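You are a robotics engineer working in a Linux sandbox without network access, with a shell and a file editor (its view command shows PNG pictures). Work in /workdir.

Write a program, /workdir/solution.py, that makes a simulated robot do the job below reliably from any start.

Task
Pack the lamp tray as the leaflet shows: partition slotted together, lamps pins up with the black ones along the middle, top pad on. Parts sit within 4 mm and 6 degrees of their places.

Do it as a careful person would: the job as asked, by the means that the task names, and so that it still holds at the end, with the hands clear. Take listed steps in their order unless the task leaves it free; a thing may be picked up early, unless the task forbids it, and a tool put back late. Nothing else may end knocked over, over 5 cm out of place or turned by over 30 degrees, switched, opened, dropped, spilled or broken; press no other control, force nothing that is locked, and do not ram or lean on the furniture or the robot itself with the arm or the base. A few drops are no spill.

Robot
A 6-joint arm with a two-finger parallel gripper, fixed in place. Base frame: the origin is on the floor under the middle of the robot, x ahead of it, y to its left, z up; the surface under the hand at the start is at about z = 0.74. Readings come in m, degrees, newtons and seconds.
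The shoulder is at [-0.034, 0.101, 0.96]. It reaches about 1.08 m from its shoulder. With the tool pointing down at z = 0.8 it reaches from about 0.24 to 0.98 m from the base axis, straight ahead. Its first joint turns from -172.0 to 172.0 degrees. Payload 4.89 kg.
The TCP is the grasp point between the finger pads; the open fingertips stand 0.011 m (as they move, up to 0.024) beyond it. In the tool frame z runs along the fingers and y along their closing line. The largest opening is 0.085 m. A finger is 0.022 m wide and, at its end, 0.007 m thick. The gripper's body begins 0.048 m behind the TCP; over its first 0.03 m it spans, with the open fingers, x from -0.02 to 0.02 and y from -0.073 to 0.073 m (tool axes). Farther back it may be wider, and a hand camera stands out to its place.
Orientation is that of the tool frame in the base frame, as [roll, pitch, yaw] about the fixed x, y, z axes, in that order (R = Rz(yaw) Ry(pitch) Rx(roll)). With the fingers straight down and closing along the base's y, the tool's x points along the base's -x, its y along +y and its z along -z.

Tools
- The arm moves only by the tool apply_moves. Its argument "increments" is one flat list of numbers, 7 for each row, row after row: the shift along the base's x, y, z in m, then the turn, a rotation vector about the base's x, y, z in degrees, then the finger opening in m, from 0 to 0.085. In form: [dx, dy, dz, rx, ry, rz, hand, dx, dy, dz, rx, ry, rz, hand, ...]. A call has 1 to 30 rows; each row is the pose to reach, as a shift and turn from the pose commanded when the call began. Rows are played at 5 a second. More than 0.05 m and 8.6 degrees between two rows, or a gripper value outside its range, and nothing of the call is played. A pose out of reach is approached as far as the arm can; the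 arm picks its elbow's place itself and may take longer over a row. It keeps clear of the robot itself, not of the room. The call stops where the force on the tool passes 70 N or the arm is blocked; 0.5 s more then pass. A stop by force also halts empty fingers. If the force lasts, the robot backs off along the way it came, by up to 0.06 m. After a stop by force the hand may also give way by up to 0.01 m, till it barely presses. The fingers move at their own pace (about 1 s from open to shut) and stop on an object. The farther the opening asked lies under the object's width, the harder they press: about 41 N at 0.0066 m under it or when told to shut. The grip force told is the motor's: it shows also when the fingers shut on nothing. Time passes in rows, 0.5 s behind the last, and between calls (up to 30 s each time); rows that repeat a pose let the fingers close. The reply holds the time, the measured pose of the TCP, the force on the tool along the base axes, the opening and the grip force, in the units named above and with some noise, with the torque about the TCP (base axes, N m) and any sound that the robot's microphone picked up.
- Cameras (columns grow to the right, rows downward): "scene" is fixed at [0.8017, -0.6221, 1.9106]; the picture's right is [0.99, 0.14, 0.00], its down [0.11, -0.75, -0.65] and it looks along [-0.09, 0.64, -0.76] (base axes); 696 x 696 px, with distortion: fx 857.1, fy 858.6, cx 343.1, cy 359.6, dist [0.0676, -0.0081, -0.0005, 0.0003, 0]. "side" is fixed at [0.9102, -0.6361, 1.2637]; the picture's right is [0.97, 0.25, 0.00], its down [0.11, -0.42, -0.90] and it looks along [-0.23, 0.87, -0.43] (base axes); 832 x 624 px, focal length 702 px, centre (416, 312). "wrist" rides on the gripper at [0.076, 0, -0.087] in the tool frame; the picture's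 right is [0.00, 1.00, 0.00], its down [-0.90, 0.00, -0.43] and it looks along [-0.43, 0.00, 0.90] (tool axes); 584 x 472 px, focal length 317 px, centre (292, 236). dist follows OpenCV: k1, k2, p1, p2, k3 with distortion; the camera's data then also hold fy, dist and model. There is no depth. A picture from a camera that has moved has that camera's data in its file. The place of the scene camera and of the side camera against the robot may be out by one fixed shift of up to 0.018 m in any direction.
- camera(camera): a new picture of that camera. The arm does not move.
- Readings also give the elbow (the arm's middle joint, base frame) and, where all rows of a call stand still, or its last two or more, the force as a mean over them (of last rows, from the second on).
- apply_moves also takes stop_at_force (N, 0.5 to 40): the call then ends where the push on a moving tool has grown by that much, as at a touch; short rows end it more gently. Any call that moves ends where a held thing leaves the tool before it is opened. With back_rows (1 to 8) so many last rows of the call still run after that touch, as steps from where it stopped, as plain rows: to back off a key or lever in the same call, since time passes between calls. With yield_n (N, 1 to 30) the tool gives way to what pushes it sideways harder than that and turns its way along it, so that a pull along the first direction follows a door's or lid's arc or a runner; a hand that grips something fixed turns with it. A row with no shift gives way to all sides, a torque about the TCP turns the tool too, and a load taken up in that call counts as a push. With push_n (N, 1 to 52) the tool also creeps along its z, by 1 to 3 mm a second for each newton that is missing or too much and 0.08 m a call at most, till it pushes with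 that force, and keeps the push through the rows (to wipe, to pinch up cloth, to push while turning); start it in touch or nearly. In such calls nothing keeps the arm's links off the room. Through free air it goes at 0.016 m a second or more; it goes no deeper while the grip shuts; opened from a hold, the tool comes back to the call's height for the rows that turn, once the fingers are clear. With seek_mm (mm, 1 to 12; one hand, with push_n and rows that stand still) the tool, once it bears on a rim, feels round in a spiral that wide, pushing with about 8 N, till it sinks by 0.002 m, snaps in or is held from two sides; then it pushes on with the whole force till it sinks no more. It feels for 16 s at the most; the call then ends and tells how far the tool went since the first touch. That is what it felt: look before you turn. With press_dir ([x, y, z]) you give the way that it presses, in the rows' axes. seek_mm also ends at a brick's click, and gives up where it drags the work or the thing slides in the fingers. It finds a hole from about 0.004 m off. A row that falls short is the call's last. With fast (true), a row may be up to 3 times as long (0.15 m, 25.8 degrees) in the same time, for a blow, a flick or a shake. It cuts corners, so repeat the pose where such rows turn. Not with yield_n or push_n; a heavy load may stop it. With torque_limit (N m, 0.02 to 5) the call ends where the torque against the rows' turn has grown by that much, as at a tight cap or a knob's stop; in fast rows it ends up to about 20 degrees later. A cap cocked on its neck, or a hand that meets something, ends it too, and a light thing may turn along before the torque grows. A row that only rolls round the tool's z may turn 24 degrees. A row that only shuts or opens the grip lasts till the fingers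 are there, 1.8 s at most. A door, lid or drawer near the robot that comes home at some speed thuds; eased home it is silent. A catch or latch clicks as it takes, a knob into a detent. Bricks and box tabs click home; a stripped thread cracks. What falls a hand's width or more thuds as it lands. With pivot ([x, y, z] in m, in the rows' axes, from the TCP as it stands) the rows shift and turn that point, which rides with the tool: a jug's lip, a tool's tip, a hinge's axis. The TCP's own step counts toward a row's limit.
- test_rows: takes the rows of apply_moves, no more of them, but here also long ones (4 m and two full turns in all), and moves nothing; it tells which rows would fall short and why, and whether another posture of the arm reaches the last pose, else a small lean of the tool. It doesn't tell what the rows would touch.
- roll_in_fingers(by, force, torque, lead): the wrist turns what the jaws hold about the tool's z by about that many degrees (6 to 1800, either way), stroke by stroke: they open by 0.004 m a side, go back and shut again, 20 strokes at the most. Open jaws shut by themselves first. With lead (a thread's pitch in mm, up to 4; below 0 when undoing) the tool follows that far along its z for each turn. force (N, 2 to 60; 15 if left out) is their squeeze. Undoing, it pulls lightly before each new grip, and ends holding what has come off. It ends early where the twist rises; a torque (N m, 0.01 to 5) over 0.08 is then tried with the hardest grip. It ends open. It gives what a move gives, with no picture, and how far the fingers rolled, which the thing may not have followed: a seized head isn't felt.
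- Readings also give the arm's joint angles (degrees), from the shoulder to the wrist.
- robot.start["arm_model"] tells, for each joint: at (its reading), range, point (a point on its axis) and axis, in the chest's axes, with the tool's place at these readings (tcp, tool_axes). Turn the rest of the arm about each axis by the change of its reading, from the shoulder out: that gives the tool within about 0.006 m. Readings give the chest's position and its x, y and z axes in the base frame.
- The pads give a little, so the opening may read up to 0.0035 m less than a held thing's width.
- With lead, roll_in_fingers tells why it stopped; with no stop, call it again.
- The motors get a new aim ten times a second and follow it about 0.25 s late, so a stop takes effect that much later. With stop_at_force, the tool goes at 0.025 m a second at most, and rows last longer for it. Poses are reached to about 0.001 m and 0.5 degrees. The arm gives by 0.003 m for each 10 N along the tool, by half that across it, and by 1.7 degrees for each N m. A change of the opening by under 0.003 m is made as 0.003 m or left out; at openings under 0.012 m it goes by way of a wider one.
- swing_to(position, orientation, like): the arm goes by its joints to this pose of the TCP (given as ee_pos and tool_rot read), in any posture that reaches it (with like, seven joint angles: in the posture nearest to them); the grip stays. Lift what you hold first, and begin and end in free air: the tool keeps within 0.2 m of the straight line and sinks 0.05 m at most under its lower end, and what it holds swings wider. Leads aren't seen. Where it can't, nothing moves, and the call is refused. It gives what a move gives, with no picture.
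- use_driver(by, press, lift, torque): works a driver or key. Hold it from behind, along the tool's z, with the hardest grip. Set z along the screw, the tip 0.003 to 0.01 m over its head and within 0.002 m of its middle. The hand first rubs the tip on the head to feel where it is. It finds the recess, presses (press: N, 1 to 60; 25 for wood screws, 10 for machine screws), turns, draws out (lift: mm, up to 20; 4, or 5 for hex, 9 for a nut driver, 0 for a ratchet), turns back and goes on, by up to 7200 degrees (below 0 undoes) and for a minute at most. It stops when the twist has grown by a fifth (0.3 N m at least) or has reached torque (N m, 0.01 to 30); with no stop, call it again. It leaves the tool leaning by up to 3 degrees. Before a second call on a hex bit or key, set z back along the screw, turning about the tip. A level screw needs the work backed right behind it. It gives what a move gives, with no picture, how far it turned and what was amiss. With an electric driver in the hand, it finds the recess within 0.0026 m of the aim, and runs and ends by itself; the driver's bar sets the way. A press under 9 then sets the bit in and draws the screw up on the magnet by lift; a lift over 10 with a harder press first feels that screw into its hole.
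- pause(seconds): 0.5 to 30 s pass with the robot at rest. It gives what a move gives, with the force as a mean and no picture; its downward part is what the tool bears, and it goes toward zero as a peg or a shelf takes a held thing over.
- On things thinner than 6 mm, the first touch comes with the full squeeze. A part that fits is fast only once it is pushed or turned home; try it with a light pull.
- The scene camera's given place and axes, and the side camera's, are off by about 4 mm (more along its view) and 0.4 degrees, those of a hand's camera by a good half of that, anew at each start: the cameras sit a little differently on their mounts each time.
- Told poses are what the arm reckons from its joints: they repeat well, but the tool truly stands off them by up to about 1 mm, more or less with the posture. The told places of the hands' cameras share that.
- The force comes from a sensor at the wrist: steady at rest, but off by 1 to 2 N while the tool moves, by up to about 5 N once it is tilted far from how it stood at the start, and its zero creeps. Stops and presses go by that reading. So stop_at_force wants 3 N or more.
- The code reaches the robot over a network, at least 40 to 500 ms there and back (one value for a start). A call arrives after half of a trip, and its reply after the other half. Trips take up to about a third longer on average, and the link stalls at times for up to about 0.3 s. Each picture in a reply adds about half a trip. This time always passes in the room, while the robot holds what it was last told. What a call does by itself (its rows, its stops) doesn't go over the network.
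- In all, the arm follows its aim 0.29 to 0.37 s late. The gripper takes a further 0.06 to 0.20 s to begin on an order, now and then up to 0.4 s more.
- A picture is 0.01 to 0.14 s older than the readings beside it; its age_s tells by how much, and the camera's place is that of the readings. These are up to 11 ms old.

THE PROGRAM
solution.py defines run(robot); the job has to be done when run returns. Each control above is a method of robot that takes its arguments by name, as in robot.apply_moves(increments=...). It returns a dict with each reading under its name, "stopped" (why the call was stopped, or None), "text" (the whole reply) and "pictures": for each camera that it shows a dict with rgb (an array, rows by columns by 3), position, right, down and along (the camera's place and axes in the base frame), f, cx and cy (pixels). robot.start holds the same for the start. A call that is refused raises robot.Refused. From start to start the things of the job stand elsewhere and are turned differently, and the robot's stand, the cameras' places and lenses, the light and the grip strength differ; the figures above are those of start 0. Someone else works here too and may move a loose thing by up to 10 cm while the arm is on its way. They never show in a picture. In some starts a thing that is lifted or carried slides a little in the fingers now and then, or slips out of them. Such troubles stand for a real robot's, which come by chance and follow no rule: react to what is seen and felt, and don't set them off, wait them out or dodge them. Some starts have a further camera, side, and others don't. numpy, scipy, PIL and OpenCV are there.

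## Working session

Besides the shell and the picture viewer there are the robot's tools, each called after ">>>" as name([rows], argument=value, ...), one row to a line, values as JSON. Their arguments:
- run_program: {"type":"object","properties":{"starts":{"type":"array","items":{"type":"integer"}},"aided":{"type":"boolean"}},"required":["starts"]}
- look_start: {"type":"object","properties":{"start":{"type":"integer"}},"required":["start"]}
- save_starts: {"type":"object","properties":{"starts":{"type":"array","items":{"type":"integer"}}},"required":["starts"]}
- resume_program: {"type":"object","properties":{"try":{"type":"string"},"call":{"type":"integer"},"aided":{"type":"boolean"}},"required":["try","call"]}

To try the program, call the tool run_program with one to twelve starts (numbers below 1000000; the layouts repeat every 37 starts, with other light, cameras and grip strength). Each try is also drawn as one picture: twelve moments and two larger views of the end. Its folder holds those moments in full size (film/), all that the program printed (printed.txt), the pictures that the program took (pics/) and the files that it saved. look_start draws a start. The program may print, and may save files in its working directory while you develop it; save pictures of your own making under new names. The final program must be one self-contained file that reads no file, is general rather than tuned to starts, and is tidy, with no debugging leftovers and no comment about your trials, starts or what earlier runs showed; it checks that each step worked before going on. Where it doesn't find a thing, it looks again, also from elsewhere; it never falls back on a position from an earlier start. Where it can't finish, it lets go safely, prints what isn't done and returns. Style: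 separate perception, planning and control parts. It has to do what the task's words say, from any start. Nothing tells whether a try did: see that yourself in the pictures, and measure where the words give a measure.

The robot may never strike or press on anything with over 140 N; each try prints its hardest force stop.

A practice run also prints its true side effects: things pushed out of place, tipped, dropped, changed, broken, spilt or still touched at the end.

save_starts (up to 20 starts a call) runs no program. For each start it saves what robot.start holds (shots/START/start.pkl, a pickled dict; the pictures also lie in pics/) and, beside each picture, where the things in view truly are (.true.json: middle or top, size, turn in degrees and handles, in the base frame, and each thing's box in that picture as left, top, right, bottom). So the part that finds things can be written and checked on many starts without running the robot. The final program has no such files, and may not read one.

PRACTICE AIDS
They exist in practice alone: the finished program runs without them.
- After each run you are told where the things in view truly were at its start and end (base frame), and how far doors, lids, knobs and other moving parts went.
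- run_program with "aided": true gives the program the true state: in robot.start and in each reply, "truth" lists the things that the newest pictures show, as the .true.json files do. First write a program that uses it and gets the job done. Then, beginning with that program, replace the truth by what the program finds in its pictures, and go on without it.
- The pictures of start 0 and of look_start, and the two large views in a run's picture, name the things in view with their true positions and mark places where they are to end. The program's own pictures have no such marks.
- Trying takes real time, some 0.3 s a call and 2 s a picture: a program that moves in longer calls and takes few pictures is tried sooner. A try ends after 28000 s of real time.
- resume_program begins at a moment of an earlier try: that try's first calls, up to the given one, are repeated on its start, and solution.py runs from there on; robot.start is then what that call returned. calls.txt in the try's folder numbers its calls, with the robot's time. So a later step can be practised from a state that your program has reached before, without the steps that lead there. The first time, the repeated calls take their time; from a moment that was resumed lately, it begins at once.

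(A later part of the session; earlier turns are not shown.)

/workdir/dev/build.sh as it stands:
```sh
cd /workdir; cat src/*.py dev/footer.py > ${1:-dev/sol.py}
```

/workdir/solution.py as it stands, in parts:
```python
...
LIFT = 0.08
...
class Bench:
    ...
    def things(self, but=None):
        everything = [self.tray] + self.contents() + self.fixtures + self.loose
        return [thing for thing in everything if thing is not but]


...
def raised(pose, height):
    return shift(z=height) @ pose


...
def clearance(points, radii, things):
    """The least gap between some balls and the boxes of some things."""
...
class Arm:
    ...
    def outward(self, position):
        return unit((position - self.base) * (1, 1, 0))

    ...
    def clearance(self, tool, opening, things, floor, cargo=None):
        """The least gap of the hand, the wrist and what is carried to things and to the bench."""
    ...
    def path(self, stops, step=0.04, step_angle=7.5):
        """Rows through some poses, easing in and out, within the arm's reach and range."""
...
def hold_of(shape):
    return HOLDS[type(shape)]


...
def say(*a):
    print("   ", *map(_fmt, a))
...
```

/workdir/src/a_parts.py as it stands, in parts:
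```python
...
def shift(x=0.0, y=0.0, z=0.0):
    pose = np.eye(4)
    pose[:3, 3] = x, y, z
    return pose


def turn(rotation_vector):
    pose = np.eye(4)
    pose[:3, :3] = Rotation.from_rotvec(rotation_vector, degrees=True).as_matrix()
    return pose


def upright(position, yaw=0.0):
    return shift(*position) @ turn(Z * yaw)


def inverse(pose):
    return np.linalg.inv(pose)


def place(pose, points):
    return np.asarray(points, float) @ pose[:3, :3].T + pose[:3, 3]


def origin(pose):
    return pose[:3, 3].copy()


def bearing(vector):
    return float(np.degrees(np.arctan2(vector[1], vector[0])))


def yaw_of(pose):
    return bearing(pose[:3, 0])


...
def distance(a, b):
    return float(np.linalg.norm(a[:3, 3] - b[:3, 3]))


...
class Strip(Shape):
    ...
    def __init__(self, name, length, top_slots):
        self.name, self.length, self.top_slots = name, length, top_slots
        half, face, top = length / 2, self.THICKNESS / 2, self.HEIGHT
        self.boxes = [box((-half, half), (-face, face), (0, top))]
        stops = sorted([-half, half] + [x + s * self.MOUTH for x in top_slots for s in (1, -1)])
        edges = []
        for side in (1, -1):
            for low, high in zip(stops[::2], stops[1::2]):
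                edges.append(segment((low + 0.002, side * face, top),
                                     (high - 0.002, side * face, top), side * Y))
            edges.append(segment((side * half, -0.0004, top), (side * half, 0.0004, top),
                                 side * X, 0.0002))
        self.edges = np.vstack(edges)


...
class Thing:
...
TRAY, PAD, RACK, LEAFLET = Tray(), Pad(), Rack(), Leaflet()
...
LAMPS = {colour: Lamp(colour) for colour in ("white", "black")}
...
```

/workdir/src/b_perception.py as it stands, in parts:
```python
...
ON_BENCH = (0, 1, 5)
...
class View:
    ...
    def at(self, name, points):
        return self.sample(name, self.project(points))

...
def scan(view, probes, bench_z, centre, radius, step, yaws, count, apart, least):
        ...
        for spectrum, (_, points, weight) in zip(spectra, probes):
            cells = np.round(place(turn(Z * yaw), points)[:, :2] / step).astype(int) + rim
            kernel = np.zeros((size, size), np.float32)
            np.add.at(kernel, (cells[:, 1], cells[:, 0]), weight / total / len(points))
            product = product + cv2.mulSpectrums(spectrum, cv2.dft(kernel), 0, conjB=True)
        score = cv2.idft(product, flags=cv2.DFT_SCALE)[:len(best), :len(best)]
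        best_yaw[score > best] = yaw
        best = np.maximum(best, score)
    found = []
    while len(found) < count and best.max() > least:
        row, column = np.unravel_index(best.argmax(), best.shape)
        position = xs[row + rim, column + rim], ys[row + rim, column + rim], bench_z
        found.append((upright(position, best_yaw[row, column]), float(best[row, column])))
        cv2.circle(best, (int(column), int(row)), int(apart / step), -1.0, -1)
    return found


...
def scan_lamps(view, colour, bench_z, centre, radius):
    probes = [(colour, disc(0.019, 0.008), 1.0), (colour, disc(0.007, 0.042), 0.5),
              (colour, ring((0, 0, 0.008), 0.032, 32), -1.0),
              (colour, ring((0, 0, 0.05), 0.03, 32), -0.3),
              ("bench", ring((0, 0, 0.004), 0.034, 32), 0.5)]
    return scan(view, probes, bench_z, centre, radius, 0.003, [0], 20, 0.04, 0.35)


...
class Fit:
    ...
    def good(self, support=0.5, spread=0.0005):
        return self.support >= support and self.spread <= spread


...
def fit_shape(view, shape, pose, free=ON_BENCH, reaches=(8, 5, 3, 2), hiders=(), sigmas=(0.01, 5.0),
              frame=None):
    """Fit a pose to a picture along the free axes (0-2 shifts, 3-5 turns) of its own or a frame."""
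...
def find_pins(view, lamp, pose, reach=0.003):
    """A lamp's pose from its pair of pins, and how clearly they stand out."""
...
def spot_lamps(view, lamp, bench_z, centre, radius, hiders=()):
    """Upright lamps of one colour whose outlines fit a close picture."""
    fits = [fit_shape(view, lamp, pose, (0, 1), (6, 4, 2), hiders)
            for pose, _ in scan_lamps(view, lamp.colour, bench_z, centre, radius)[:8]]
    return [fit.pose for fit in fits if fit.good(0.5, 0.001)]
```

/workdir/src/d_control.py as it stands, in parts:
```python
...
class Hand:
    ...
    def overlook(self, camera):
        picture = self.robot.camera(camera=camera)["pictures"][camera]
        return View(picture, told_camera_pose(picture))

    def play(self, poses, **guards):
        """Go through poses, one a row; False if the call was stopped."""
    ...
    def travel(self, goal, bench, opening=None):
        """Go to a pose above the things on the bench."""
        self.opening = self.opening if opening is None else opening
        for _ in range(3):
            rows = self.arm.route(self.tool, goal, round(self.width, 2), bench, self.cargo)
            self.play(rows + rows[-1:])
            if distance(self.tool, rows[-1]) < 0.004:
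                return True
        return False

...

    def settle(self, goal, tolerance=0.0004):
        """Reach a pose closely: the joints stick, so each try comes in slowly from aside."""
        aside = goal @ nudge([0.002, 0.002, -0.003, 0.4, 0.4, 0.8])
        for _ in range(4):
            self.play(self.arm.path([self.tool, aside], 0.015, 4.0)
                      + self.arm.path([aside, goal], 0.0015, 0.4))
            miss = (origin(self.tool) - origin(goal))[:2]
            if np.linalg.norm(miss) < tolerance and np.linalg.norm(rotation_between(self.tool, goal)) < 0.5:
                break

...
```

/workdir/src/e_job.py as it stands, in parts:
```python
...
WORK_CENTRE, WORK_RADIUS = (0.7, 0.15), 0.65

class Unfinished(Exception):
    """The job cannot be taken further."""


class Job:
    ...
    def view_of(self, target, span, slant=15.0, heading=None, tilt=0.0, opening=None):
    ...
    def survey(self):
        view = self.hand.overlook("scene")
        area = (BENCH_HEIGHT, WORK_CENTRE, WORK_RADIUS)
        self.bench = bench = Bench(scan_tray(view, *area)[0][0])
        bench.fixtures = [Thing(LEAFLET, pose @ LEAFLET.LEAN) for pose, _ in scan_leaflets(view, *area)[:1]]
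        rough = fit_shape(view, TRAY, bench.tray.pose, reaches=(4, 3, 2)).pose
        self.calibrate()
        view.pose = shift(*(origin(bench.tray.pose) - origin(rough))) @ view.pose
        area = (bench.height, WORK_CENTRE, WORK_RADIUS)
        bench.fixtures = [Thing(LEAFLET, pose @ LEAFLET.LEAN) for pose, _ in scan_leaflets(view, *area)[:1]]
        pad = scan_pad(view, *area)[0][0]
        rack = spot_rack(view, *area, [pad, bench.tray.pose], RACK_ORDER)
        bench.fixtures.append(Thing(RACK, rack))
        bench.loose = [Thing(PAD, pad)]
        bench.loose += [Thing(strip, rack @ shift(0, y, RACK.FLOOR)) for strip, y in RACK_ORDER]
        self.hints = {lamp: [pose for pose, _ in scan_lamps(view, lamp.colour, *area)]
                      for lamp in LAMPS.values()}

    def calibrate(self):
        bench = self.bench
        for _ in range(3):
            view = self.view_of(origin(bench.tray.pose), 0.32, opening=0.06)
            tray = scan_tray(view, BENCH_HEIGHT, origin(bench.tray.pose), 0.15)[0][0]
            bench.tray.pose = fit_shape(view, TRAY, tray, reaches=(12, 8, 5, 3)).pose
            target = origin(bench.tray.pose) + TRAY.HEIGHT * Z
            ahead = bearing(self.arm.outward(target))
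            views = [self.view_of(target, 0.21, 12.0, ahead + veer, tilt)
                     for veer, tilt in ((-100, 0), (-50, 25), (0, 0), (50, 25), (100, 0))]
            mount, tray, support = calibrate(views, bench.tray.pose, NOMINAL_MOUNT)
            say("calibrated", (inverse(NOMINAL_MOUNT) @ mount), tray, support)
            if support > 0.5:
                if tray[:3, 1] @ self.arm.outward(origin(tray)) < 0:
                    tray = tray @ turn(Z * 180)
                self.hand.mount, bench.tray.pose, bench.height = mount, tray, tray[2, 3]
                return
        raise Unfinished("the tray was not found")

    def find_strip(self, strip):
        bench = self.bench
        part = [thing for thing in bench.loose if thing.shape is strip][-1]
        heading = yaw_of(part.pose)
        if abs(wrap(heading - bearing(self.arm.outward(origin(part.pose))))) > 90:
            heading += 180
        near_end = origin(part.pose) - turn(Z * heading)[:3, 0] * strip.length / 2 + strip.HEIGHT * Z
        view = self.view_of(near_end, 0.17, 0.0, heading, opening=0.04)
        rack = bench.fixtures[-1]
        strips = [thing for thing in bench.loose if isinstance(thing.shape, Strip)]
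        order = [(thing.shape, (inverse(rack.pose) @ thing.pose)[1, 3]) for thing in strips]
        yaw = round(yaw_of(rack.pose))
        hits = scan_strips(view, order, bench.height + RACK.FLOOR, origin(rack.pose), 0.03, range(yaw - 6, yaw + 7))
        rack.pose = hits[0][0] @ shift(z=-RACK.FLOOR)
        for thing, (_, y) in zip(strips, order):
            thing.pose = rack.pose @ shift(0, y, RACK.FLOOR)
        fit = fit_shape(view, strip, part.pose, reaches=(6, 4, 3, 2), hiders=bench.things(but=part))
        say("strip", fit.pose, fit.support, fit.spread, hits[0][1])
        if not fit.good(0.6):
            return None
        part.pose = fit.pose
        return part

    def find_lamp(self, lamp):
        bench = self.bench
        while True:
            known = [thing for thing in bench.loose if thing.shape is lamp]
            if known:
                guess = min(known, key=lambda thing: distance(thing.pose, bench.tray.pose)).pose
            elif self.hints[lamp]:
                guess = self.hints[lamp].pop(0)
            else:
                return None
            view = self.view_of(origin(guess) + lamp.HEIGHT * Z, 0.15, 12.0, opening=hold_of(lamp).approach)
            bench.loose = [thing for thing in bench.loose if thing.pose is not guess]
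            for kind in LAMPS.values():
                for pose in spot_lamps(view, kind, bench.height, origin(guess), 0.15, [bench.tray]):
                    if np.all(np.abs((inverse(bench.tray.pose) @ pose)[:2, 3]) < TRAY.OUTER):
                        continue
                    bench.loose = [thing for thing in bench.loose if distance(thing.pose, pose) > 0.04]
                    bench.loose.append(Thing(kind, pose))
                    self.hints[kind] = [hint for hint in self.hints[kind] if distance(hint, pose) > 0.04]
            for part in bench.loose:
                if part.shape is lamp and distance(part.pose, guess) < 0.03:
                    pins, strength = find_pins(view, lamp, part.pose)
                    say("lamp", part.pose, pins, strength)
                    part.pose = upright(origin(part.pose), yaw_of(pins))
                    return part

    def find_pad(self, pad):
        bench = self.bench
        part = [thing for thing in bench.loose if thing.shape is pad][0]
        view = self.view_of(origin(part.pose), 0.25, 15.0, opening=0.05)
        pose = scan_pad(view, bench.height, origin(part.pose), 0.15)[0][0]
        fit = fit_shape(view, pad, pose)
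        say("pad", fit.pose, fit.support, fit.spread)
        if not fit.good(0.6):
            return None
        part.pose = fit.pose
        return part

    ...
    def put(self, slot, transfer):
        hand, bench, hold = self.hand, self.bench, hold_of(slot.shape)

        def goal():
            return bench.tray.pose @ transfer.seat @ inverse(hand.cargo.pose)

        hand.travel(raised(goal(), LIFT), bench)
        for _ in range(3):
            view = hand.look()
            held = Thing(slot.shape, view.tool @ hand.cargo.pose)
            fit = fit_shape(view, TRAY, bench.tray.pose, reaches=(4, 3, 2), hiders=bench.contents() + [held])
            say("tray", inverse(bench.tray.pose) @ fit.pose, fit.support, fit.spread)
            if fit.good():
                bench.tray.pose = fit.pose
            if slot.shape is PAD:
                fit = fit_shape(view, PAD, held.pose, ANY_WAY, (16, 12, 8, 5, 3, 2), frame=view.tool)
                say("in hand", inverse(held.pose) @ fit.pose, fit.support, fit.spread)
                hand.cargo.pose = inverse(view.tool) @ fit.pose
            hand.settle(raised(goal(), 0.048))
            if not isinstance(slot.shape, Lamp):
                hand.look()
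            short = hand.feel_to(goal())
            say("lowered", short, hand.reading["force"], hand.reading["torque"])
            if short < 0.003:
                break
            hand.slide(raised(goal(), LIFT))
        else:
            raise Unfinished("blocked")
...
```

View /workdir/v/a.png

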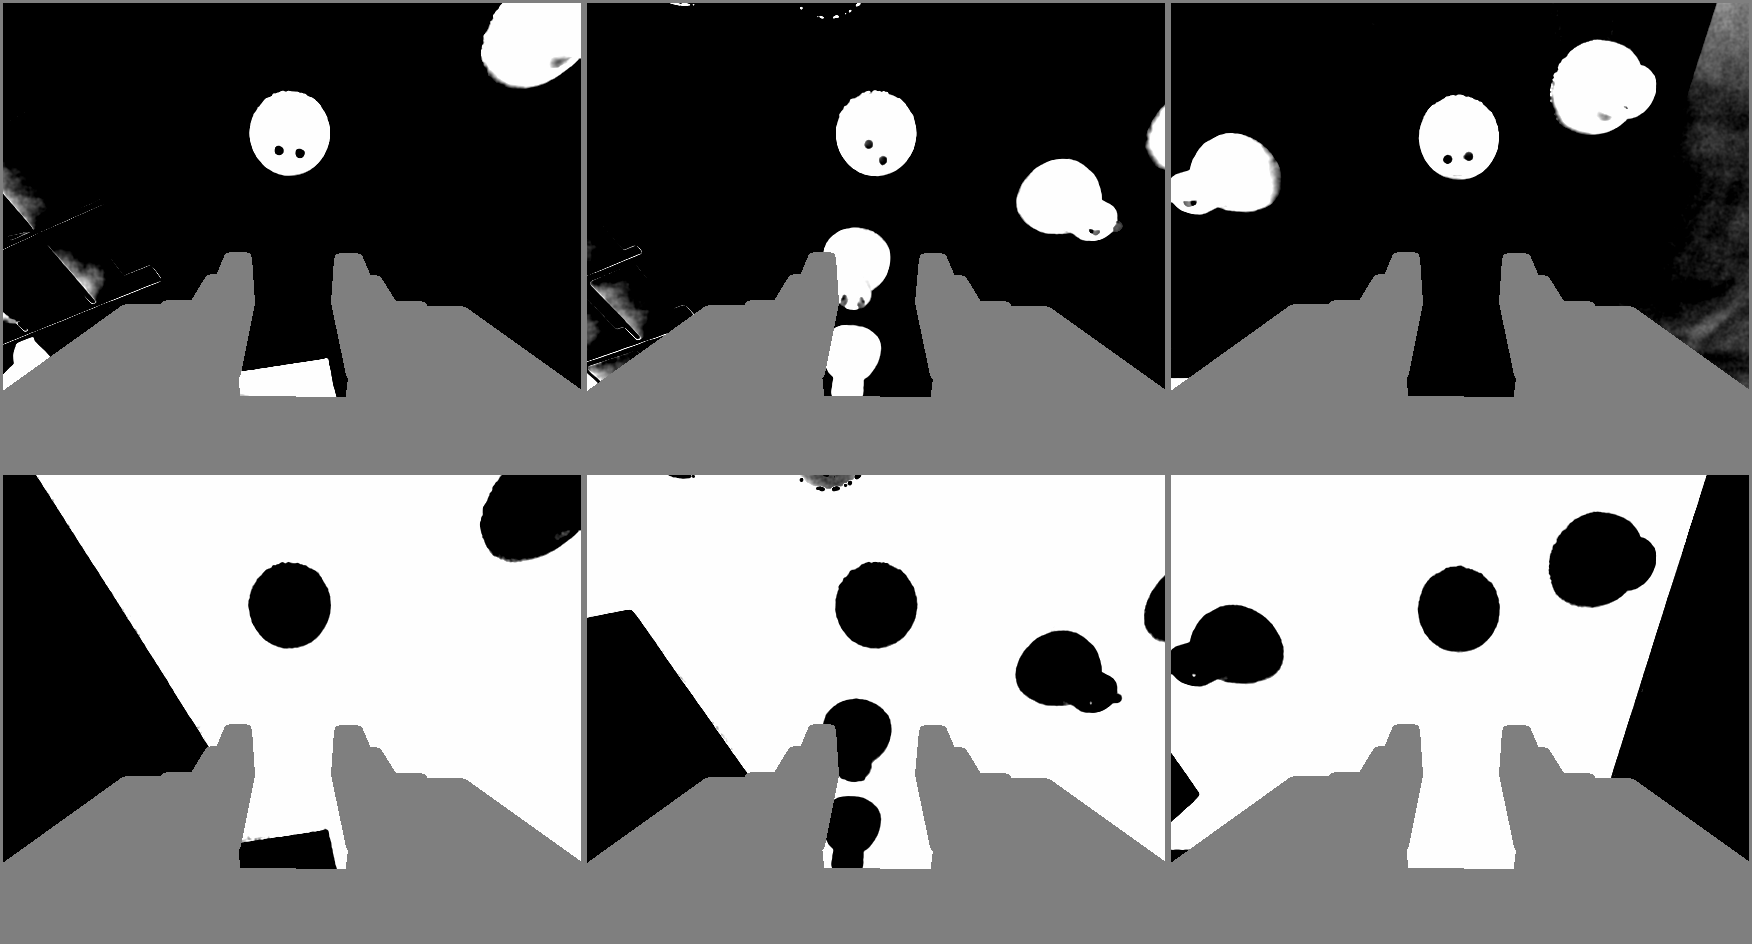

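```bash
cd /workdir && python3 - <<'E'
p='/workdir/src/b_perception.py';s=open(p).read()
s=s.replace('''    found = []
    while len(found) < count''','''    best = 0.95 * best + 0.05 * cv2.GaussianBlur(best, (0, 0), 2)
    found = []
    while len(found) < count''')
s=s.replace('''    fits = [fit_shape(view, lamp, pose, (0, 1), (6, 4, 2), hiders)
            for pose, _ in scan_lamps(view, lamp.colour, bench_z, centre, radius)[:8]]
    return [fit.pose for fit in fits if fit.good(0.5, 0.001)]
''','''    fits = [fit_shape(view, lamp, pose, (0, 1), (9, 5, 3, 2), hiders)
            for pose, score in scan_lamps(view, lamp.colour, bench_z, centre, radius) if score > 0.5]
    return [fit.pose for fit in fits if fit.good(0.6, 0.001)]


def fit_strip(view, strip, pose, hiders, reach=0.015):
    """Fit a standing strip: sideways by its top edges, then lengthwise by its ends and slots."""
    pose = fit_shape(view, strip, pose, (1, 5), (6, 4, 2), hiders).pose
    offsets = np.arange(-reach, reach, 0.0002)
    points = np.zeros((len(strip.marks), len(offsets), 3))
    points[..., 0], points[..., 2] = strip.marks[:, None] + offsets, strip.HEIGHT
    before, after = (view.at("colour", place(pose, points + side * 0.0006 * X)) for side in (-1, 1))
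    steps = np.sqrt(np.linalg.norm(before - after, axis=2) * view.at("clear", place(pose, points)))
    pose = pose @ shift(offsets[steps.sum(0).argmax()])
    return fit_shape(view, strip, pose, ON_BENCH, (2, 2), hiders)
''')
open(p,'w').write(s)
p='/workdir/src/a_parts.py';s=open(p).read()
s=s.replace('''        edges = []
        for side in (1, -1):
            for low, high in zip(stops[::2]''','''        self.marks = np.array(stops)
        edges = []
        for side in (1, -1):
            for low, high in zip(stops[::2]''')
open(p,'w').write(s)

p='/workdir/src/e_job.py';s=open(p).read()
s=s.replace('''            views = [self.view_of(target, 0.21, 12.0, ahead + veer, tilt)
                     for veer, tilt in ((-100, 0), (-50, 25), (0, 0), (50, 25), (100, 0))]
''','''            views = [self.view_of(target + turn(Z * (ahead + veer))[:3, :3] @ (forward, aside, 0),
                                  0.22, 12.0, ahead + veer, tilt)
                     for veer, tilt, forward, aside in CALIBRATION_VIEWS]
''')
s=s.replace('''

class Unfinished''','''CALIBRATION_VIEWS = ((-100, 0, 0, 0), (-50, 25, 0, 0), (0, 0, -0.03, -0.11), (0, 0, -0.03, 0.11),
                     (50, 25, 0, 0), (100, 0, 0, 0))


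class Unfinished''')
s=s.replace("fit = fit_shape(view, strip, part.pose, reaches=(6, 4, 3, 2), hiders=bench.things(but=part))","fit = fit_strip(view, strip, part.pose, bench.things(but=part))")
s=s.replace('''        self.hints = {lamp: [pose for pose, _ in scan_lamps(view, lamp.colour, *area)]
                      for lamp in LAMPS.values()}
''','')
a=s.index('    def find_lamp(');b=s.index('    def find_pad(')
s=s[:a]+'''    def note_lamps(self, view, centre, radius):
        bench = self.bench
        for lamp in LAMPS.values():
            for pose in spot_lamps(view, lamp, bench.height, centre, radius, [bench.tray]):
                if clearance(place(pose, [0.01 * Z]), 0.01, [bench.tray] + bench.fixtures) < 0 or \\
                        np.all(np.abs((inverse(bench.tray.pose) @ pose)[:2, 3]) < TRAY.OUTER):
                    continue
                bench.loose = [thing for thing in bench.loose if distance(thing.pose, pose) > 0.04]
                bench.loose.append(Thing(lamp, pose))

    def search_lamps(self, lamp):
        bench, visited = self.bench, []
        hints = scan_lamps(self.hand.overlook("scene"), lamp.colour, bench.height, WORK_CENTRE, WORK_RADIUS)
        tray = origin(bench.tray.pose)
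        ahead = bearing(self.arm.outward(tray))
        grid = [place(turn(Z * (ahead + veer)), (radius, 0, bench.height)) + self.arm.base * (1, 1, 0)
                for veer in (20, 45, -5, -30) for radius in (0.75, 0.55, 0.35)]
        stations = [min(grid, key=lambda g: np.linalg.norm(g - origin(pose))) for pose, score in hints[:4] if score > 0.6] + grid
        for station in stations:
            if any(station is other for other in visited):
                continue
            visited.append(station)
            self.note_lamps(self.view_of(station, 0.34, 10.0), station, 0.3)
            say("search", station, [t for t in bench.loose if isinstance(t.shape, Lamp)])
            if any(thing.shape is lamp for thing in bench.loose):
                return True
        return False

    def find_lamp(self, lamp):
        bench = self.bench
        if not any(thing.shape is lamp for thing in bench.loose) and not self.search_lamps(lamp):
            return None
        known = [thing for thing in bench.loose if thing.shape is lamp]
        guess = min(known, key=lambda thing: distance(thing.pose, bench.tray.pose)).pose
        for slant in (12.0, 24.0):
            view = self.view_of(origin(guess) + lamp.HEIGHT * Z, 0.15, slant, opening=hold_of(lamp).approach)
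            bench.loose = [thing for thing in bench.loose if distance(thing.pose, guess) > 0.03]
            self.note_lamps(view, origin(guess), 0.2)
            for part in bench.loose:
                if part.shape is lamp and distance(part.pose, guess) < 0.03:
                    pins, strength = find_pins(view, lamp, part.pose)
                    say("lamp", part.pose, pins, strength)
                    part.pose = upright(origin(part.pose), yaw_of(pins))
                    if strength > 0.08:
                        return part
        return None

'''+s[b:]
s=s.replace('''        hand.travel(raised(goal(), LIFT), bench)
        for _ in range(3):
            view''','''        for _ in range(3):
            back = 0.0 if isinstance(slot.shape, Lamp) else 0.045
            hand.travel(raised(goal(), LIFT) @ shift(back), bench)
            view''')
s=s.replace('''            hand.settle(raised(goal(), 0.048))
''','''            hand.settle(raised(goal(), 0.048), via=[raised(goal(), 0.07)])
''')
open(p,'w').write(s)
p='/workdir/src/d_control.py';s=open(p).read()
s=s.replace("def settle(self, goal, tolerance=0.0004):","def settle(self, goal, tolerance=0.0004, via=()):")
s=s.replace('''            self.play(self.arm.path([self.tool, aside], 0.015, 4.0)
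''','''            self.play(self.arm.path([self.tool, *via, aside], 0.015, 4.0)
''').replace('''            miss = (origin''','''            via = ()
            miss = (origin''')
open(p,'w').write(s)
E
bash dev/build.sh solution.py
```

```text
(no output)
```

>>> run_program(starts=[1,6,9,36])

```text
start 1: the program ran to its end; ended at 464 s after 222 calls; force stops 0; side effects: lt lamp6 is still touched; picture: runs/006_start1/film.png
truly, at the start (base frame, m): lamp tray middle [0.701, 0.151, 0.764], turned -49.0 degrees; long partition strip middle [0.748, -0.129, 0.766], turned -41.0 degrees; long partition strip middle [0.771, -0.103, 0.766], turned -41.0 degrees; short partition strip middle [0.681, -0.206, 0.766], turned -41.0 degrees; short partition strip middle [0.704, -0.18, 0.766], turned -41.0 degrees; short partition strip middle [0.726, -0.155, 0.766], turned -41.0 degrees; white spot lamp middle [0.479, 0.231, 0.769], turned -23.0 degrees; white spot lamp middle [0.258, 0.247, 0.769], turned 122.0 degrees; white spot lamp middle [0.491, 0.02, 0.769], turned -98.0 degrees; white spot lamp middle [0.448, 0.361, 0.769], turned -73.0 degrees; black spot lamp middle [0.314, 0.19, 0.769], turned -153.0 degrees; black spot lamp middle [0.369, 0.286, 0.769], turned 27.0 degrees; black spot lamp middle [0.441, 0.095, 0.769], turned -108.0 degrees; black spot lamp middle [0.594, 0.484, 0.769], turned -99.0 degrees; white spot lamp middle [0.599, 0.046, 0.769], turned 71.0 degrees; white spot lamp middle [0.402, 0.441, 0.769], turned -3.0 degrees
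truly, at the end (base frame, m): lamp tray middle [0.701, 0.151, 0.764], turned -48.0 degrees; long partition strip middle [0.68, 0.132, 0.762], turned -48.0 degrees; long partition strip middle [0.722, 0.17, 0.762], turned -48.0 degrees; short partition strip middle [0.739, 0.109, 0.762], turned 42.0 degrees; short partition strip middle [0.664, 0.194, 0.762], turned 42.0 degrees; short partition strip middle [0.701, 0.152, 0.762], turned 42.0 degrees; white spot lamp middle [0.725, 0.21, 0.773], turned -51.0 degrees; white spot lamp middle [0.258, 0.247, 0.769], turned 122.0 degrees; white spot lamp middle [0.763, 0.168, 0.773], turned -47.0 degrees; white spot lamp middle [0.448, 0.361, 0.769], turned -73.0 degrees; black spot lamp middle [0.314, 0.19, 0.769], turned -153.0 degrees; black spot lamp middle [0.369, 0.286, 0.769], turned 27.0 degrees; black spot lamp middle [0.644, 0.215, 0.849], turned -48.0 degrees; black spot lamp middle [0.594, 0.484, 0.769], turned -99.0 degrees; white spot lamp middle [0.801, 0.125, 0.773], turned 131.0 degrees; white spot lamp middle [0.402, 0.441, 0.769], turned -3.0 degrees
 (-0.0400 0.1200 0.0200)
PIC 39 call 137 wrist t 276.3
PIC 40 call 139 wrist t 279.0
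    lamp [479.5 231.6 740.0 | 0.0 0.0 0.0] [479.0 231.3 740.0 | 0.0 0.0 156.0] 0.2119
    gripped 0.0223 [0.1 0.0 61.2 | 155.9 89.8 0.1]
PIC 41 call 147 wrist t 295.9
    tray [0.4 0.0 0.0 | 0.0 0.0 0.1] 0.9952 0.0000
    lowered 0.0019 (-1.1000 0.3000 4.8000) (-0.0600 0.0000 0.0100)
PIC 42 call 156 wrist t 317.7
PIC 43 call 158 wrist t 320.9
    lamp [491.7 19.6 740.0 | 0.0 0.0 0.0] [489.7 22.6 740.0 | 0.0 0.0 75.0] 0.0274
PIC 44 call 160 wrist t 323.1
    lamp [491.6 19.3 740.0 | 0.0 0.0 0.0] [491.4 19.6 740.0 | 0.0 0.0 81.0] 0.1544
    gripped 0.0223 [0.2 0.0 61.0 | -142.4 -109.8 -0.4]
PIC 45 call 168 wrist t 340.6
    tray [-0.0 0.2 0.0 | 0.0 0.0 0.0] 0.9959 0.0001
    lowered 0.0003 (0.2000 0.1000 0.4000) (-0.0200 0.0400 0.0100)
PIC 46 call 174 wrist t 354.0
PIC 47 call 176 wrist t 356.7
    lamp [599.6 46.1 740.0 | 0.0 0.0 0.0] [597.6 48.9 740.0 | 0.0 0.0 72.0] 0.0528
PIC 48 call 178 wrist t 358.9
    lamp [599.4 45.9 740.0 | 0.0 0.0 0.0] [598.6 45.7 740.0 | 0.0 0.0 72.0] 0.1668
    gripped 0.0223 [-0.3 0.0 59.9 | -142.8 -109.3 -0.4]
PIC 49 call 186 wrist t 377.0
    tray [0.1 -0.4 0.0 | 0.0 0.0 -0.0] 0.9861 0.0001
    lowered 0.0004 (0.2000 0.2000 0.2000) (-0.0500 0.0500 0.0000)
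PIC 50 call 193 wrist t 393.0
PIC 51 call 195 wrist t 396.4
    lamp [441.6 95.4 740.0 | 0.0 0.0 0.0] [441.1 95.4 740.0 | 0.0 0.0 72.0] 0.3974
    gripped 0.0223 [-0.3 0.0 60.7 | 127.0 127.5 -0.3]
PIC 52 call 203 wrist t 414.4
    tray [-0.0 0.3 0.0 | 0.0 0.0 -0.1] 0.9855 0.0000
STOP call 208 stopped in row 18: the force on the tool changed by as much as was asked; the commanded po [0.6443, 0.2156, 0.8102] [0.2, 0.7, 1.6] [-0.08, 0.0, 0.01] 0.0223
    lowered 0.0045 (0.2000 0.7000 1.6000) (-0.0800 0.0000 0.0100)
PIC 53 call 211 wrist t 434.1
    tray [0.1 0.2 0.0 | 0.0 0.0 -0.0] 0.9806 0.0000
STOP call 213 stopped in row 18: the force on the tool changed by as much as was asked; the commanded po [0.6438, 0.2155, 0.8099] [0.3, 0.7, 1.3] [-0.1, 0.02, 0.01] 0.0223
    lowered 0.0042 (0.3000 0.7000 1.3000) (-0.1000 0.0200 0.0100)
PIC 54 call 216 wrist t 445.9
    tray [-0.3 -0.3 0.0 | 0.0 0.0 0.0] 1.0000 0.0000
STOP call 221 stopped in row 19: the force on the tool changed by as much as was asked; the commanded po [0.6441, 0.2154, 0.81] [0.6, 0.5, 1.5] [-0.07, 0.05, 0.02] 0.0223
    lowered 0.0043 (0.6000 0.5000 1.5000) (-0.0700 0.0500 0.0200)
Not done: blocked
cpu 6.425655346 calls 222 pics 55

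start 6: the program ran to its end; ended at 131 s after 64 calls; force stops 0; side effects: lt long0 is still touched; picture: runs/006_start6/film.png
truly, at the start (base frame, m): lamp tray middle [0.675, 0.081, 0.764], turned -32.0 degrees; long partition strip middle [0.936, -0.127, 0.766], turned -49.0 degrees; long partition strip middle [0.962, -0.105, 0.766], turned -49.0 degrees; short partition strip middle [0.86, -0.194, 0.766], turned -49.0 degrees; short partition strip middle [0.885, -0.172, 0.766], turned -49.0 degrees; short partition strip middle [0.911, -0.15, 0.766], turned -49.0 degrees; white spot lamp middle [0.442, 0.194, 0.769], turned -7.0 degrees; white spot lamp middle [0.381, 0.259, 0.769], turned -167.0 degrees; white spot lamp middle [0.551, 0.218, 0.769], turned -135.0 degrees; white spot lamp middle [0.633, 0.386, 0.769], turned -165.0 degrees; black spot lamp middle [0.42, 0.365, 0.769], turned -30.0 degrees; black spot lamp middle [0.577, 0.328, 0.769], turned -51.0 degrees; black spot lamp middle [0.734, 0.543, 0.769], turned -102.0 degrees; black spot lamp middle [0.693, 0.301, 0.769], turned -136.0 degrees; white spot lamp middle [0.479, 0.289, 0.769], turned 161.0 degrees; white spot lamp middle [0.477, 0.423, 0.769], turned -153.0 degrees
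truly, at the end (base frame, m): lamp tray middle [0.675, 0.08, 0.764], turned -32.0 degrees; long partition strip middle [0.66, 0.056, 0.839], turned -32.0 degrees; long partition strip middle [0.69, 0.104, 0.762], turned -32.0 degrees; short partition strip middle [0.86, -0.195, 0.766], turned -49.0 degrees; short partition strip middle [0.885, -0.172, 0.766], turned -49.0 degrees; short partition strip middle [0.911, -0.15, 0.766], turned -49.0 degrees; white spot lamp middle [0.442, 0.194, 0.769], turned -7.0 degrees; white spot lamp middle [0.381, 0.259, 0.769], turned -167.0 degrees; white spot lamp middle [0.551, 0.218, 0.769], turned -135.0 degrees; white spot lamp middle [0.633, 0.386, 0.769], turned -165.0 degrees; black spot lamp middle [0.42, 0.365, 0.769], turned -30.0 degrees; black spot lamp middle [0.577, 0.328, 0.769], turned -51.0 degrees; black spot lamp middle [0.734, 0.543, 0.769], turned -102.0 degrees; black spot lamp middle [0.693, 0.301, 0.769], turned -136.0 degrees; white spot lamp middle [0.479, 0.289, 0.769], turned 161.0 degrees; white spot lamp middle [0.477, 0.423, 0.769], turned -153.0 degrees
PIC 0 call 1 scene t 0.0
PIC 1 call 3 wrist t 3.4
PIC 2 call 5 wrist t 8.0
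PIC 3 call 7 wrist t 12.0
PIC 4 call 9 wrist t 15.9
PIC 5 call 11 wrist t 18.9
PIC 6 call 13 wrist t 22.7
PIC 7 call 15 wrist t 26.6
    calibrated [-1.8 -0.5 0.4 | 0.1 -0.1 -0.1] [675.1 80.7 739.3 | 0.0 0.0 148.1] 0.8396
PIC 8 call 18 wrist t 34.7
    strip [962.0 -105.1 747.3 | 0.0 0.0 -48.8] 0.9904 0.0001 0.3281
    gripped 0.0030 [-0.2 0.0 41.0 | -0.5 179.8 0.2]
PIC 9 call 25 wrist t 48.2
PIC 10 call 27 wrist t 52.0
    tray [0.2 -0.0 0.0 | 0.0 0.0 0.0] 1.0000 0.0000
PIC 11 call 30 wrist t 58.4
    lowered 0.0006 (-0.1000 0.7000 -0.5000) (-0.1000 -0.0100 0.0000)
PIC 12 call 35 wrist t 68.5
PIC 13 call 37 wrist t 71.9
    strip [936.4 -127.2 747.3 | 0.0 0.0 -48.8] 0.8750 0.0001 0.2960
    gripped 0.0030 [0.3 0.0 41.4 | 0.0 180.0 -0.5]
PIC 14 call 44 wrist t 85.2
PIC 15 call 46 wrist t 89.0
    tray [0.1 -0.3 0.0 | 0.0 0.0 0.3] 1.0000 0.0000
PIC 16 call 48 wrist t 92.7
STOP call 49 stopped in row 18: the force on the tool changed by as much as was asked; the commanded po [0.661, 0.0562, 0.789] [-0.2, 0.4, -0.1] [-0.04, -0.04, 0.01] 0.003
    lowered 0.0033 (-0.2000 0.4000 -0.1000) (-0.0400 -0.0400 0.0100)
PIC 17 call 52 wrist t 101.8
    tray [0.2 0.0 0.0 | 0.0 0.0 -0.1] 0.9958 0.0000
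PIC 18 call 54 wrist t 105.6
STOP call 55 stopped in row 18: the force on the tool changed by as much as was asked; the commanded po [0.6608, 0.056, 0.7891] [-0.6, 0.2, 0.5] [-0.02, -0.07, 0.01] 0.003
    lowered 0.0034 (-0.6000 0.2000 0.5000) (-0.0200 -0.0700 0.0100)
PIC 19 call 58 wrist t 114.6
    tray [-0.3 -0.0 0.0 | 0.0 0.0 0.0] 0.9958 0.0000
PIC 20 call 62 wrist t 123.7
STOP call 63 stopped in row 18: the force on the tool changed by as much as was asked; the commanded po [0.6605, 0.056, 0.7888] [0.4, 0.6, -0.4] [-0.07, 0.06, 0.0] 0.003
    lowered 0.0031 (0.4000 0.6000 -0.4000) (-0.0700 0.0600 0.0000)
Not done: blocked
cpu 2.861567977 calls 64 pics 21

start 9: the program ran to its end; ended at 895 s after 363 calls; force stops 0; side effects: none; picture: runs/006_start9/film.png
truly, at the start (base frame, m): lamp tray middle [0.625, 0.126, 0.764], turned -44.0 degrees; long partition strip middle [0.748, -0.135, 0.766], turned -39.0 degrees; long partition strip middle [0.77, -0.108, 0.766], turned -39.0 degrees; short partition strip middle [0.684, -0.214, 0.766], turned -39.0 degrees; short partition strip middle [0.706, -0.188, 0.766], turned -39.0 degrees; short partition strip middle [0.727, -0.161, 0.766], turned -39.0 degrees; white spot lamp middle [0.398, 0.116, 0.769], turned 115.0 degrees; white spot lamp middle [0.241, 0.267, 0.769], turned 91.0 degrees; white spot lamp middle [0.372, 0.248, 0.769], turned 43.0 degrees; white spot lamp middle [0.44, 0.331, 0.769], turned -138.0 degrees; black spot lamp middle [0.287, 0.192, 0.769], turned -122.0 degrees; black spot lamp middle [0.359, 0.373, 0.769], turned -3.0 degrees; black spot lamp middle [0.731, 0.231, 0.769], turned 81.0 degrees; black spot lamp middle [0.525, 0.29, 0.769], turned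 85.0 degrees; white spot lamp middle [0.45, 0.049, 0.769], turned 5.0 degrees; white spot lamp middle [0.437, 0.209, 0.769], turned -27.0 degrees
truly, at the end (base frame, m): lamp tray middle [0.624, 0.126, 0.764], turned -44.0 degrees; long partition strip middle [0.604, 0.105, 0.762], turned -44.0 degrees; long partition strip middle [0.644, 0.146, 0.762], turned -44.0 degrees; short partition strip middle [0.665, 0.086, 0.762], turned 46.0 degrees; short partition strip middle [0.583, 0.165, 0.762], turned 46.0 degrees; short partition strip middle [0.624, 0.125, 0.762], turned 46.0 degrees; white spot lamp middle [0.684, 0.147, 0.773], turned 134.0 degrees; white spot lamp middle [0.646, 0.025, 0.773], turned -43.0 degrees; white spot lamp middle [0.564, 0.105, 0.773], turned -42.0 degrees; white spot lamp middle [0.523, 0.145, 0.773], turned 137.0 degrees; black spot lamp middle [0.644, 0.107, 0.773], turned 137.0 degrees; black spot lamp middle [0.686, 0.065, 0.773], turned -46.0 degrees; black spot lamp middle [0.563, 0.185, 0.773], turned 136.0 degrees; black spot lamp middle [0.604, 0.146, 0.773], turned 136.0 degrees; white spot lamp middle [0.725, 0.107, 0.773], turned -41.0 degrees; white spot lamp middle [0.603, 0.226, 0.773], turned -45.0 degrees
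t t 571.9
    lamp [287.1 191.3 739.6 | 0.0 0.0 0.0] [286.9 191.3 739.6 | 0.0 0.0 58.0] 0.4076
    gripped 0.0224 [0.3 0.0 60.7 | 23.6 -178.1 -0.4]
PIC 56 call 246 wrist t 593.4
    tray [-0.6 0.1 0.0 | 0.0 0.0 0.0] 0.9946 0.0001
    lowered 0.0005 (0.1000 0.4000 -0.4000) (-0.0500 0.0200 -0.0100)
PIC 57 call 252 wrist t 608.7
PIC 58 call 254 wrist t 613.5
    lamp [358.8 373.4 739.6 | 0.0 0.0 0.0] [358.5 373.4 739.6 | 0.0 0.0 0.0] 0.2913
    gripped 0.0220 [0.5 0.0 61.0 | 69.1 -166.1 -0.1]
PIC 59 call 262 wrist t 633.9
    tray [0.6 -0.2 0.0 | 0.0 0.0 -0.1] 1.0000 0.0001
    lowered 0.0005 (0.2000 0.5000 -0.4000) (-0.0700 0.0300 0.0100)
PIC 60 call 271 wrist t 658.6
PIC 61 call 273 wrist t 663.1
    lamp [440.6 330.8 739.6 | 0.0 0.0 0.0] [440.1 330.5 739.6 | 0.0 0.0 41.0] 0.2592
    gripped 0.0224 [0.1 0.0 60.7 | 0.5 -179.9 0.2]
PIC 62 call 281 wrist t 684.0
    tray [0.2 -0.2 0.0 | 0.0 0.0 0.1] 0.9651 0.0001
    lowered 0.0006 (0.0000 0.5000 -0.2000) (-0.0800 0.0000 0.0100)
PIC 63 call 290 wrist t 708.2
PIC 64 call 292 wrist t 713.1
    lamp [372.7 248.5 739.6 | 0.0 0.0 0.0] [372.0 248.2 739.6 | 0.0 0.0 41.0] 0.1770
    gripped 0.0224 [0.3 0.0 61.2 | -23.2 178.4 -0.3]
PIC 65 call 300 wrist t 733.6
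    tray [-0.3 0.1 0.0 | 0.0 0.0 -0.0] 0.9962 0.0000
    lowered 0.0008 (0.5000 0.1000 -0.2000) (-0.0200 0.0700 0.0000)
PIC 66 call 307 wrist t 752.0
PIC 67 call 309 wrist t 756.7
    lamp [492.1 426.8 739.6 | 0.0 0.0 0.0] [491.9 426.8 739.6 | 0.0 0.0 0.0] 0.2634
    gripped 0.0220 [0.3 0.0 60.9 | -69.4 165.9 0.1]
PIC 68 call 317 wrist t 776.8
    tray [-0.2 0.1 0.0 | 0.0 0.0 0.0] 0.9323 0.0000
    lowered 0.0006 (0.4000 0.6000 -0.3000) (-0.0800 0.0500 0.0100)
PIC 69 call 323 wrist t 792.5
PIC 70 call 325 wrist t 797.2
    lamp [241.6 266.8 739.6 | 0.0 0.0 0.0] [241.4 266.3 739.6 | 0.0 0.0 90.0] 0.1343
    gripped 0.0224 [0.2 0.0 61.1 | -0.3 -179.7 0.0]
PIC 71 call 334 wrist t 820.5
    tray [0.1 -0.1 0.0 | 0.0 0.0 -0.0] 0.9721 0.0001
    lowered 0.0012 (0.2000 0.0000 -0.4000) (0.0100 0.0500 0.0100)
PIC 72 call 342 wrist t 841.6
PIC 73 call 344 wrist t 845.6
    pad [882.5 -4.4 739.6 | 0.0 0.0 119.7] 1.0000 0.0000
    gripped 0.0059 [0.1 0.0 41.3 | -127.2 -127.2 0.1]
PIC 74 call 352 wrist t 865.6
    tray [-0.1 0.2 0.0 | 0.0 0.0 0.0] 0.8571 0.0001
    in hand [-0.0 -0.1 0.5 | 0.1 -0.0 0.0] 0.9119 0.0001
PIC 75 call 357 wrist t 879.1
    lowered 0.0005 (0.1000 -0.3000 0.3000) (0.0500 0.0200 0.0000)
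PIC 76 call 362 wrist t 890.8
cpu 10.563496919 calls 363 pics 77

start 36: the program ran to its end; ended at 772 s after 383 calls; force stops 0; side effects: none; picture: runs/006_start36/film.png
truly, at the start (base frame, m): lamp tray middle [0.864, 0.164, 0.764], turned 59.0 degrees; long partition strip middle [1.001, -0.078, 0.766], turned -40.0 degrees; long partition strip middle [1.023, -0.052, 0.766], turned -40.0 degrees; short partition strip middle [0.935, -0.156, 0.766], turned -40.0 degrees; short partition strip middle [0.957, -0.13, 0.766], turned -40.0 degrees; short partition strip middle [0.979, -0.104, 0.766], turned -40.0 degrees; white spot lamp middle [0.609, 0.179, 0.769], turned -24.0 degrees; white spot lamp middle [0.512, 0.292, 0.769], turned 84.0 degrees; white spot lamp middle [0.748, 0.594, 0.769], turned 1.0 degrees; white spot lamp middle [0.655, 0.39, 0.769], turned -84.0 degrees; black spot lamp middle [0.665, 0.098, 0.769], turned -118.0 degrees; black spot lamp middle [0.54, 0.39, 0.769], turned 10.0 degrees; black spot lamp middle [0.723, 0.324, 0.769], turned 137.0 degrees; black spot lamp middle [0.798, 0.507, 0.769], turned 88.0 degrees; white spot lamp middle [0.654, 0.27, 0.769], turned 86.0 degrees; white spot lamp middle [0.588, 0.469, 0.769], turned -164.0 degrees
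truly, at the end (base frame, m): lamp tray middle [0.864, 0.165, 0.764], turned 58.0 degrees; long partition strip middle [0.839, 0.179, 0.762], turned -121.0 degrees; long partition strip middle [0.888, 0.15, 0.762], turned -121.0 degrees; short partition strip middle [0.834, 0.116, 0.762], turned -32.0 degrees; short partition strip middle [0.893, 0.214, 0.762], turned -32.0 degrees; short partition strip middle [0.864, 0.165, 0.762], turned -31.0 degrees; white spot lamp middle [0.927, 0.159, 0.773], turned -120.0 degrees; white spot lamp middle [0.829, 0.219, 0.773], turned 57.0 degrees; white spot lamp middle [0.771, 0.123, 0.773], turned -121.0 degrees; white spot lamp middle [0.897, 0.111, 0.773], turned -121.0 degrees; black spot lamp middle [0.908, 0.238, 0.773], turned -123.0 degrees; black spot lamp middle [0.849, 0.141, 0.773], turned 60.0 degrees; black spot lamp middle [0.818, 0.092, 0.773], turned 57.0 degrees; black spot lamp middle [0.878, 0.189, 0.773], turned 58.0 degrees; white spot lamp middle [0.957, 0.207, 0.773], turned 58.0 degrees; white spot lamp middle [0.8, 0.17, 0.773], turned -122.0 degrees
.0 0.0] white lamp[682.8 490.2 740.5 | 0.0 0.0 0.0] white lamp[511.8 290.8 740.5 | 0.0 0.0 0.0] white lamp[588.5 468.4 740.5 | 0.0 0.0 0.0] black lamp[663.2 243.7 740.5 | 0.0 0.0 0.0])
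PIC 64 call 270 wrist t 534.6
    lamp [663.2 244.5 740.5 | 0.0 0.0 0.0] [663.0 244.5 740.5 | 0.0 0.0 130.0] 0.3789
    gripped 0.0223 [-0.2 0.0 61.3 | -142.8 -109.3 0.4]
PIC 65 call 278 wrist t 550.7
    tray [-0.5 0.3 0.0 | 0.0 0.0 0.1] 0.9574 0.0001
    lowered 0.0006 (-0.4000 0.1000 -0.4000) (-0.0100 -0.0600 0.0100)
PIC 66 call 287 wrist t 570.3
PIC 67 call 289 wrist t 574.1
    lamp [682.0 489.4 740.5 | 0.0 0.0 0.0] [681.5 489.2 740.5 | 0.0 0.0 37.0] 0.2764
    gripped 0.0223 [-0.4 0.0 60.8 | 0.2 -179.9 -0.0]
PIC 68 call 297 wrist t 589.8
    tray [0.3 -0.4 0.0 | 0.0 0.0 -0.2] 0.9598 0.0001
    lowered 0.0004 (-0.9000 -0.3000 -0.8000) (0.0400 -0.1200 0.0100)
PIC 69 call 303 wrist t 601.9
PIC 70 call 305 wrist t 604.9
    lamp [512.1 291.2 740.5 | 0.0 0.0 0.0] [511.8 291.2 740.5 | 0.0 0.0 87.0] 0.0715
PIC 71 call 307 wrist t 606.6
    lamp [512.1 291.2 740.5 | 0.0 0.0 0.0] [511.4 290.7 740.5 | 0.0 0.0 87.0] 0.1406
    gripped 0.0223 [0.1 0.0 61.3 | -90.5 -155.5 0.1]
PIC 72 call 315 wrist t 622.6
    tray [0.2 0.4 0.0 | 0.0 0.0 0.1] 0.9964 0.0000
    lowered 0.0003 (-0.4000 0.0000 -0.7000) (-0.0100 -0.0600 0.0100)
PIC 73 call 321 wrist t 634.8
PIC 74 call 323 wrist t 638.0
    lamp [588.4 467.8 740.5 | 0.0 0.0 0.0] [588.2 467.6 740.5 | 0.0 0.0 17.0] 0.2842
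    gripped 0.0223 [-0.3 0.0 60.6 | -23.0 178.5 0.0]
PIC 75 call 332 wrist t 656.4
    tray [-0.1 -0.5 0.0 | 0.0 0.0 -0.0] 0.9764 0.0000
    lowered 0.0003 (-0.5000 0.2000 -1.0000) (-0.0200 -0.0800 0.0100)
PIC 76 call 340 wrist t 673.5
PIC 77 call 342 wrist t 677.3
    lamp [749.4 592.6 740.5 | 0.0 0.0 0.0] [748.7 592.6 740.5 | 0.0 0.0 0.0] 0.1750
    gripped 0.0223 [0.1 0.0 61.1 | 127.1 -127.1 0.2]
PIC 78 call 350 wrist t 696.0
    tray [0.0 0.6 0.0 | 0.0 0.0 -0.1] 0.9763 0.0001
    lowered 0.0009 (-0.8000 -0.1000 -0.9000) (0.0100 -0.1100 0.0200)
PIC 79 call 359 wrist t 715.9
PIC 80 call 361 wrist t 719.0
    pad [1106.3 43.9 740.5 | 0.0 0.0 134.9] 0.9950 0.0000
    gripped 0.0108 [-12.6 0.0 46.0 | -108.8 109.8 -32.3]
PIC 81 call 372 wrist t 749.5
    tray [0.0 -0.0 0.0 | 0.0 0.0 -0.0] 0.0000 1.0000
    in hand [-0.4 0.5 2.7 | -0.3 -1.0 -0.4] 0.9962 0.0001
PIC 82 call 377 wrist t 760.4
    lowered 0.0007 (-0.6000 1.6000 -0.5000) (-0.1700 -0.1100 -0.0800)
PIC 83 call 382 wrist t 769.8
cpu 12.223465374 calls 383 pics 84
```

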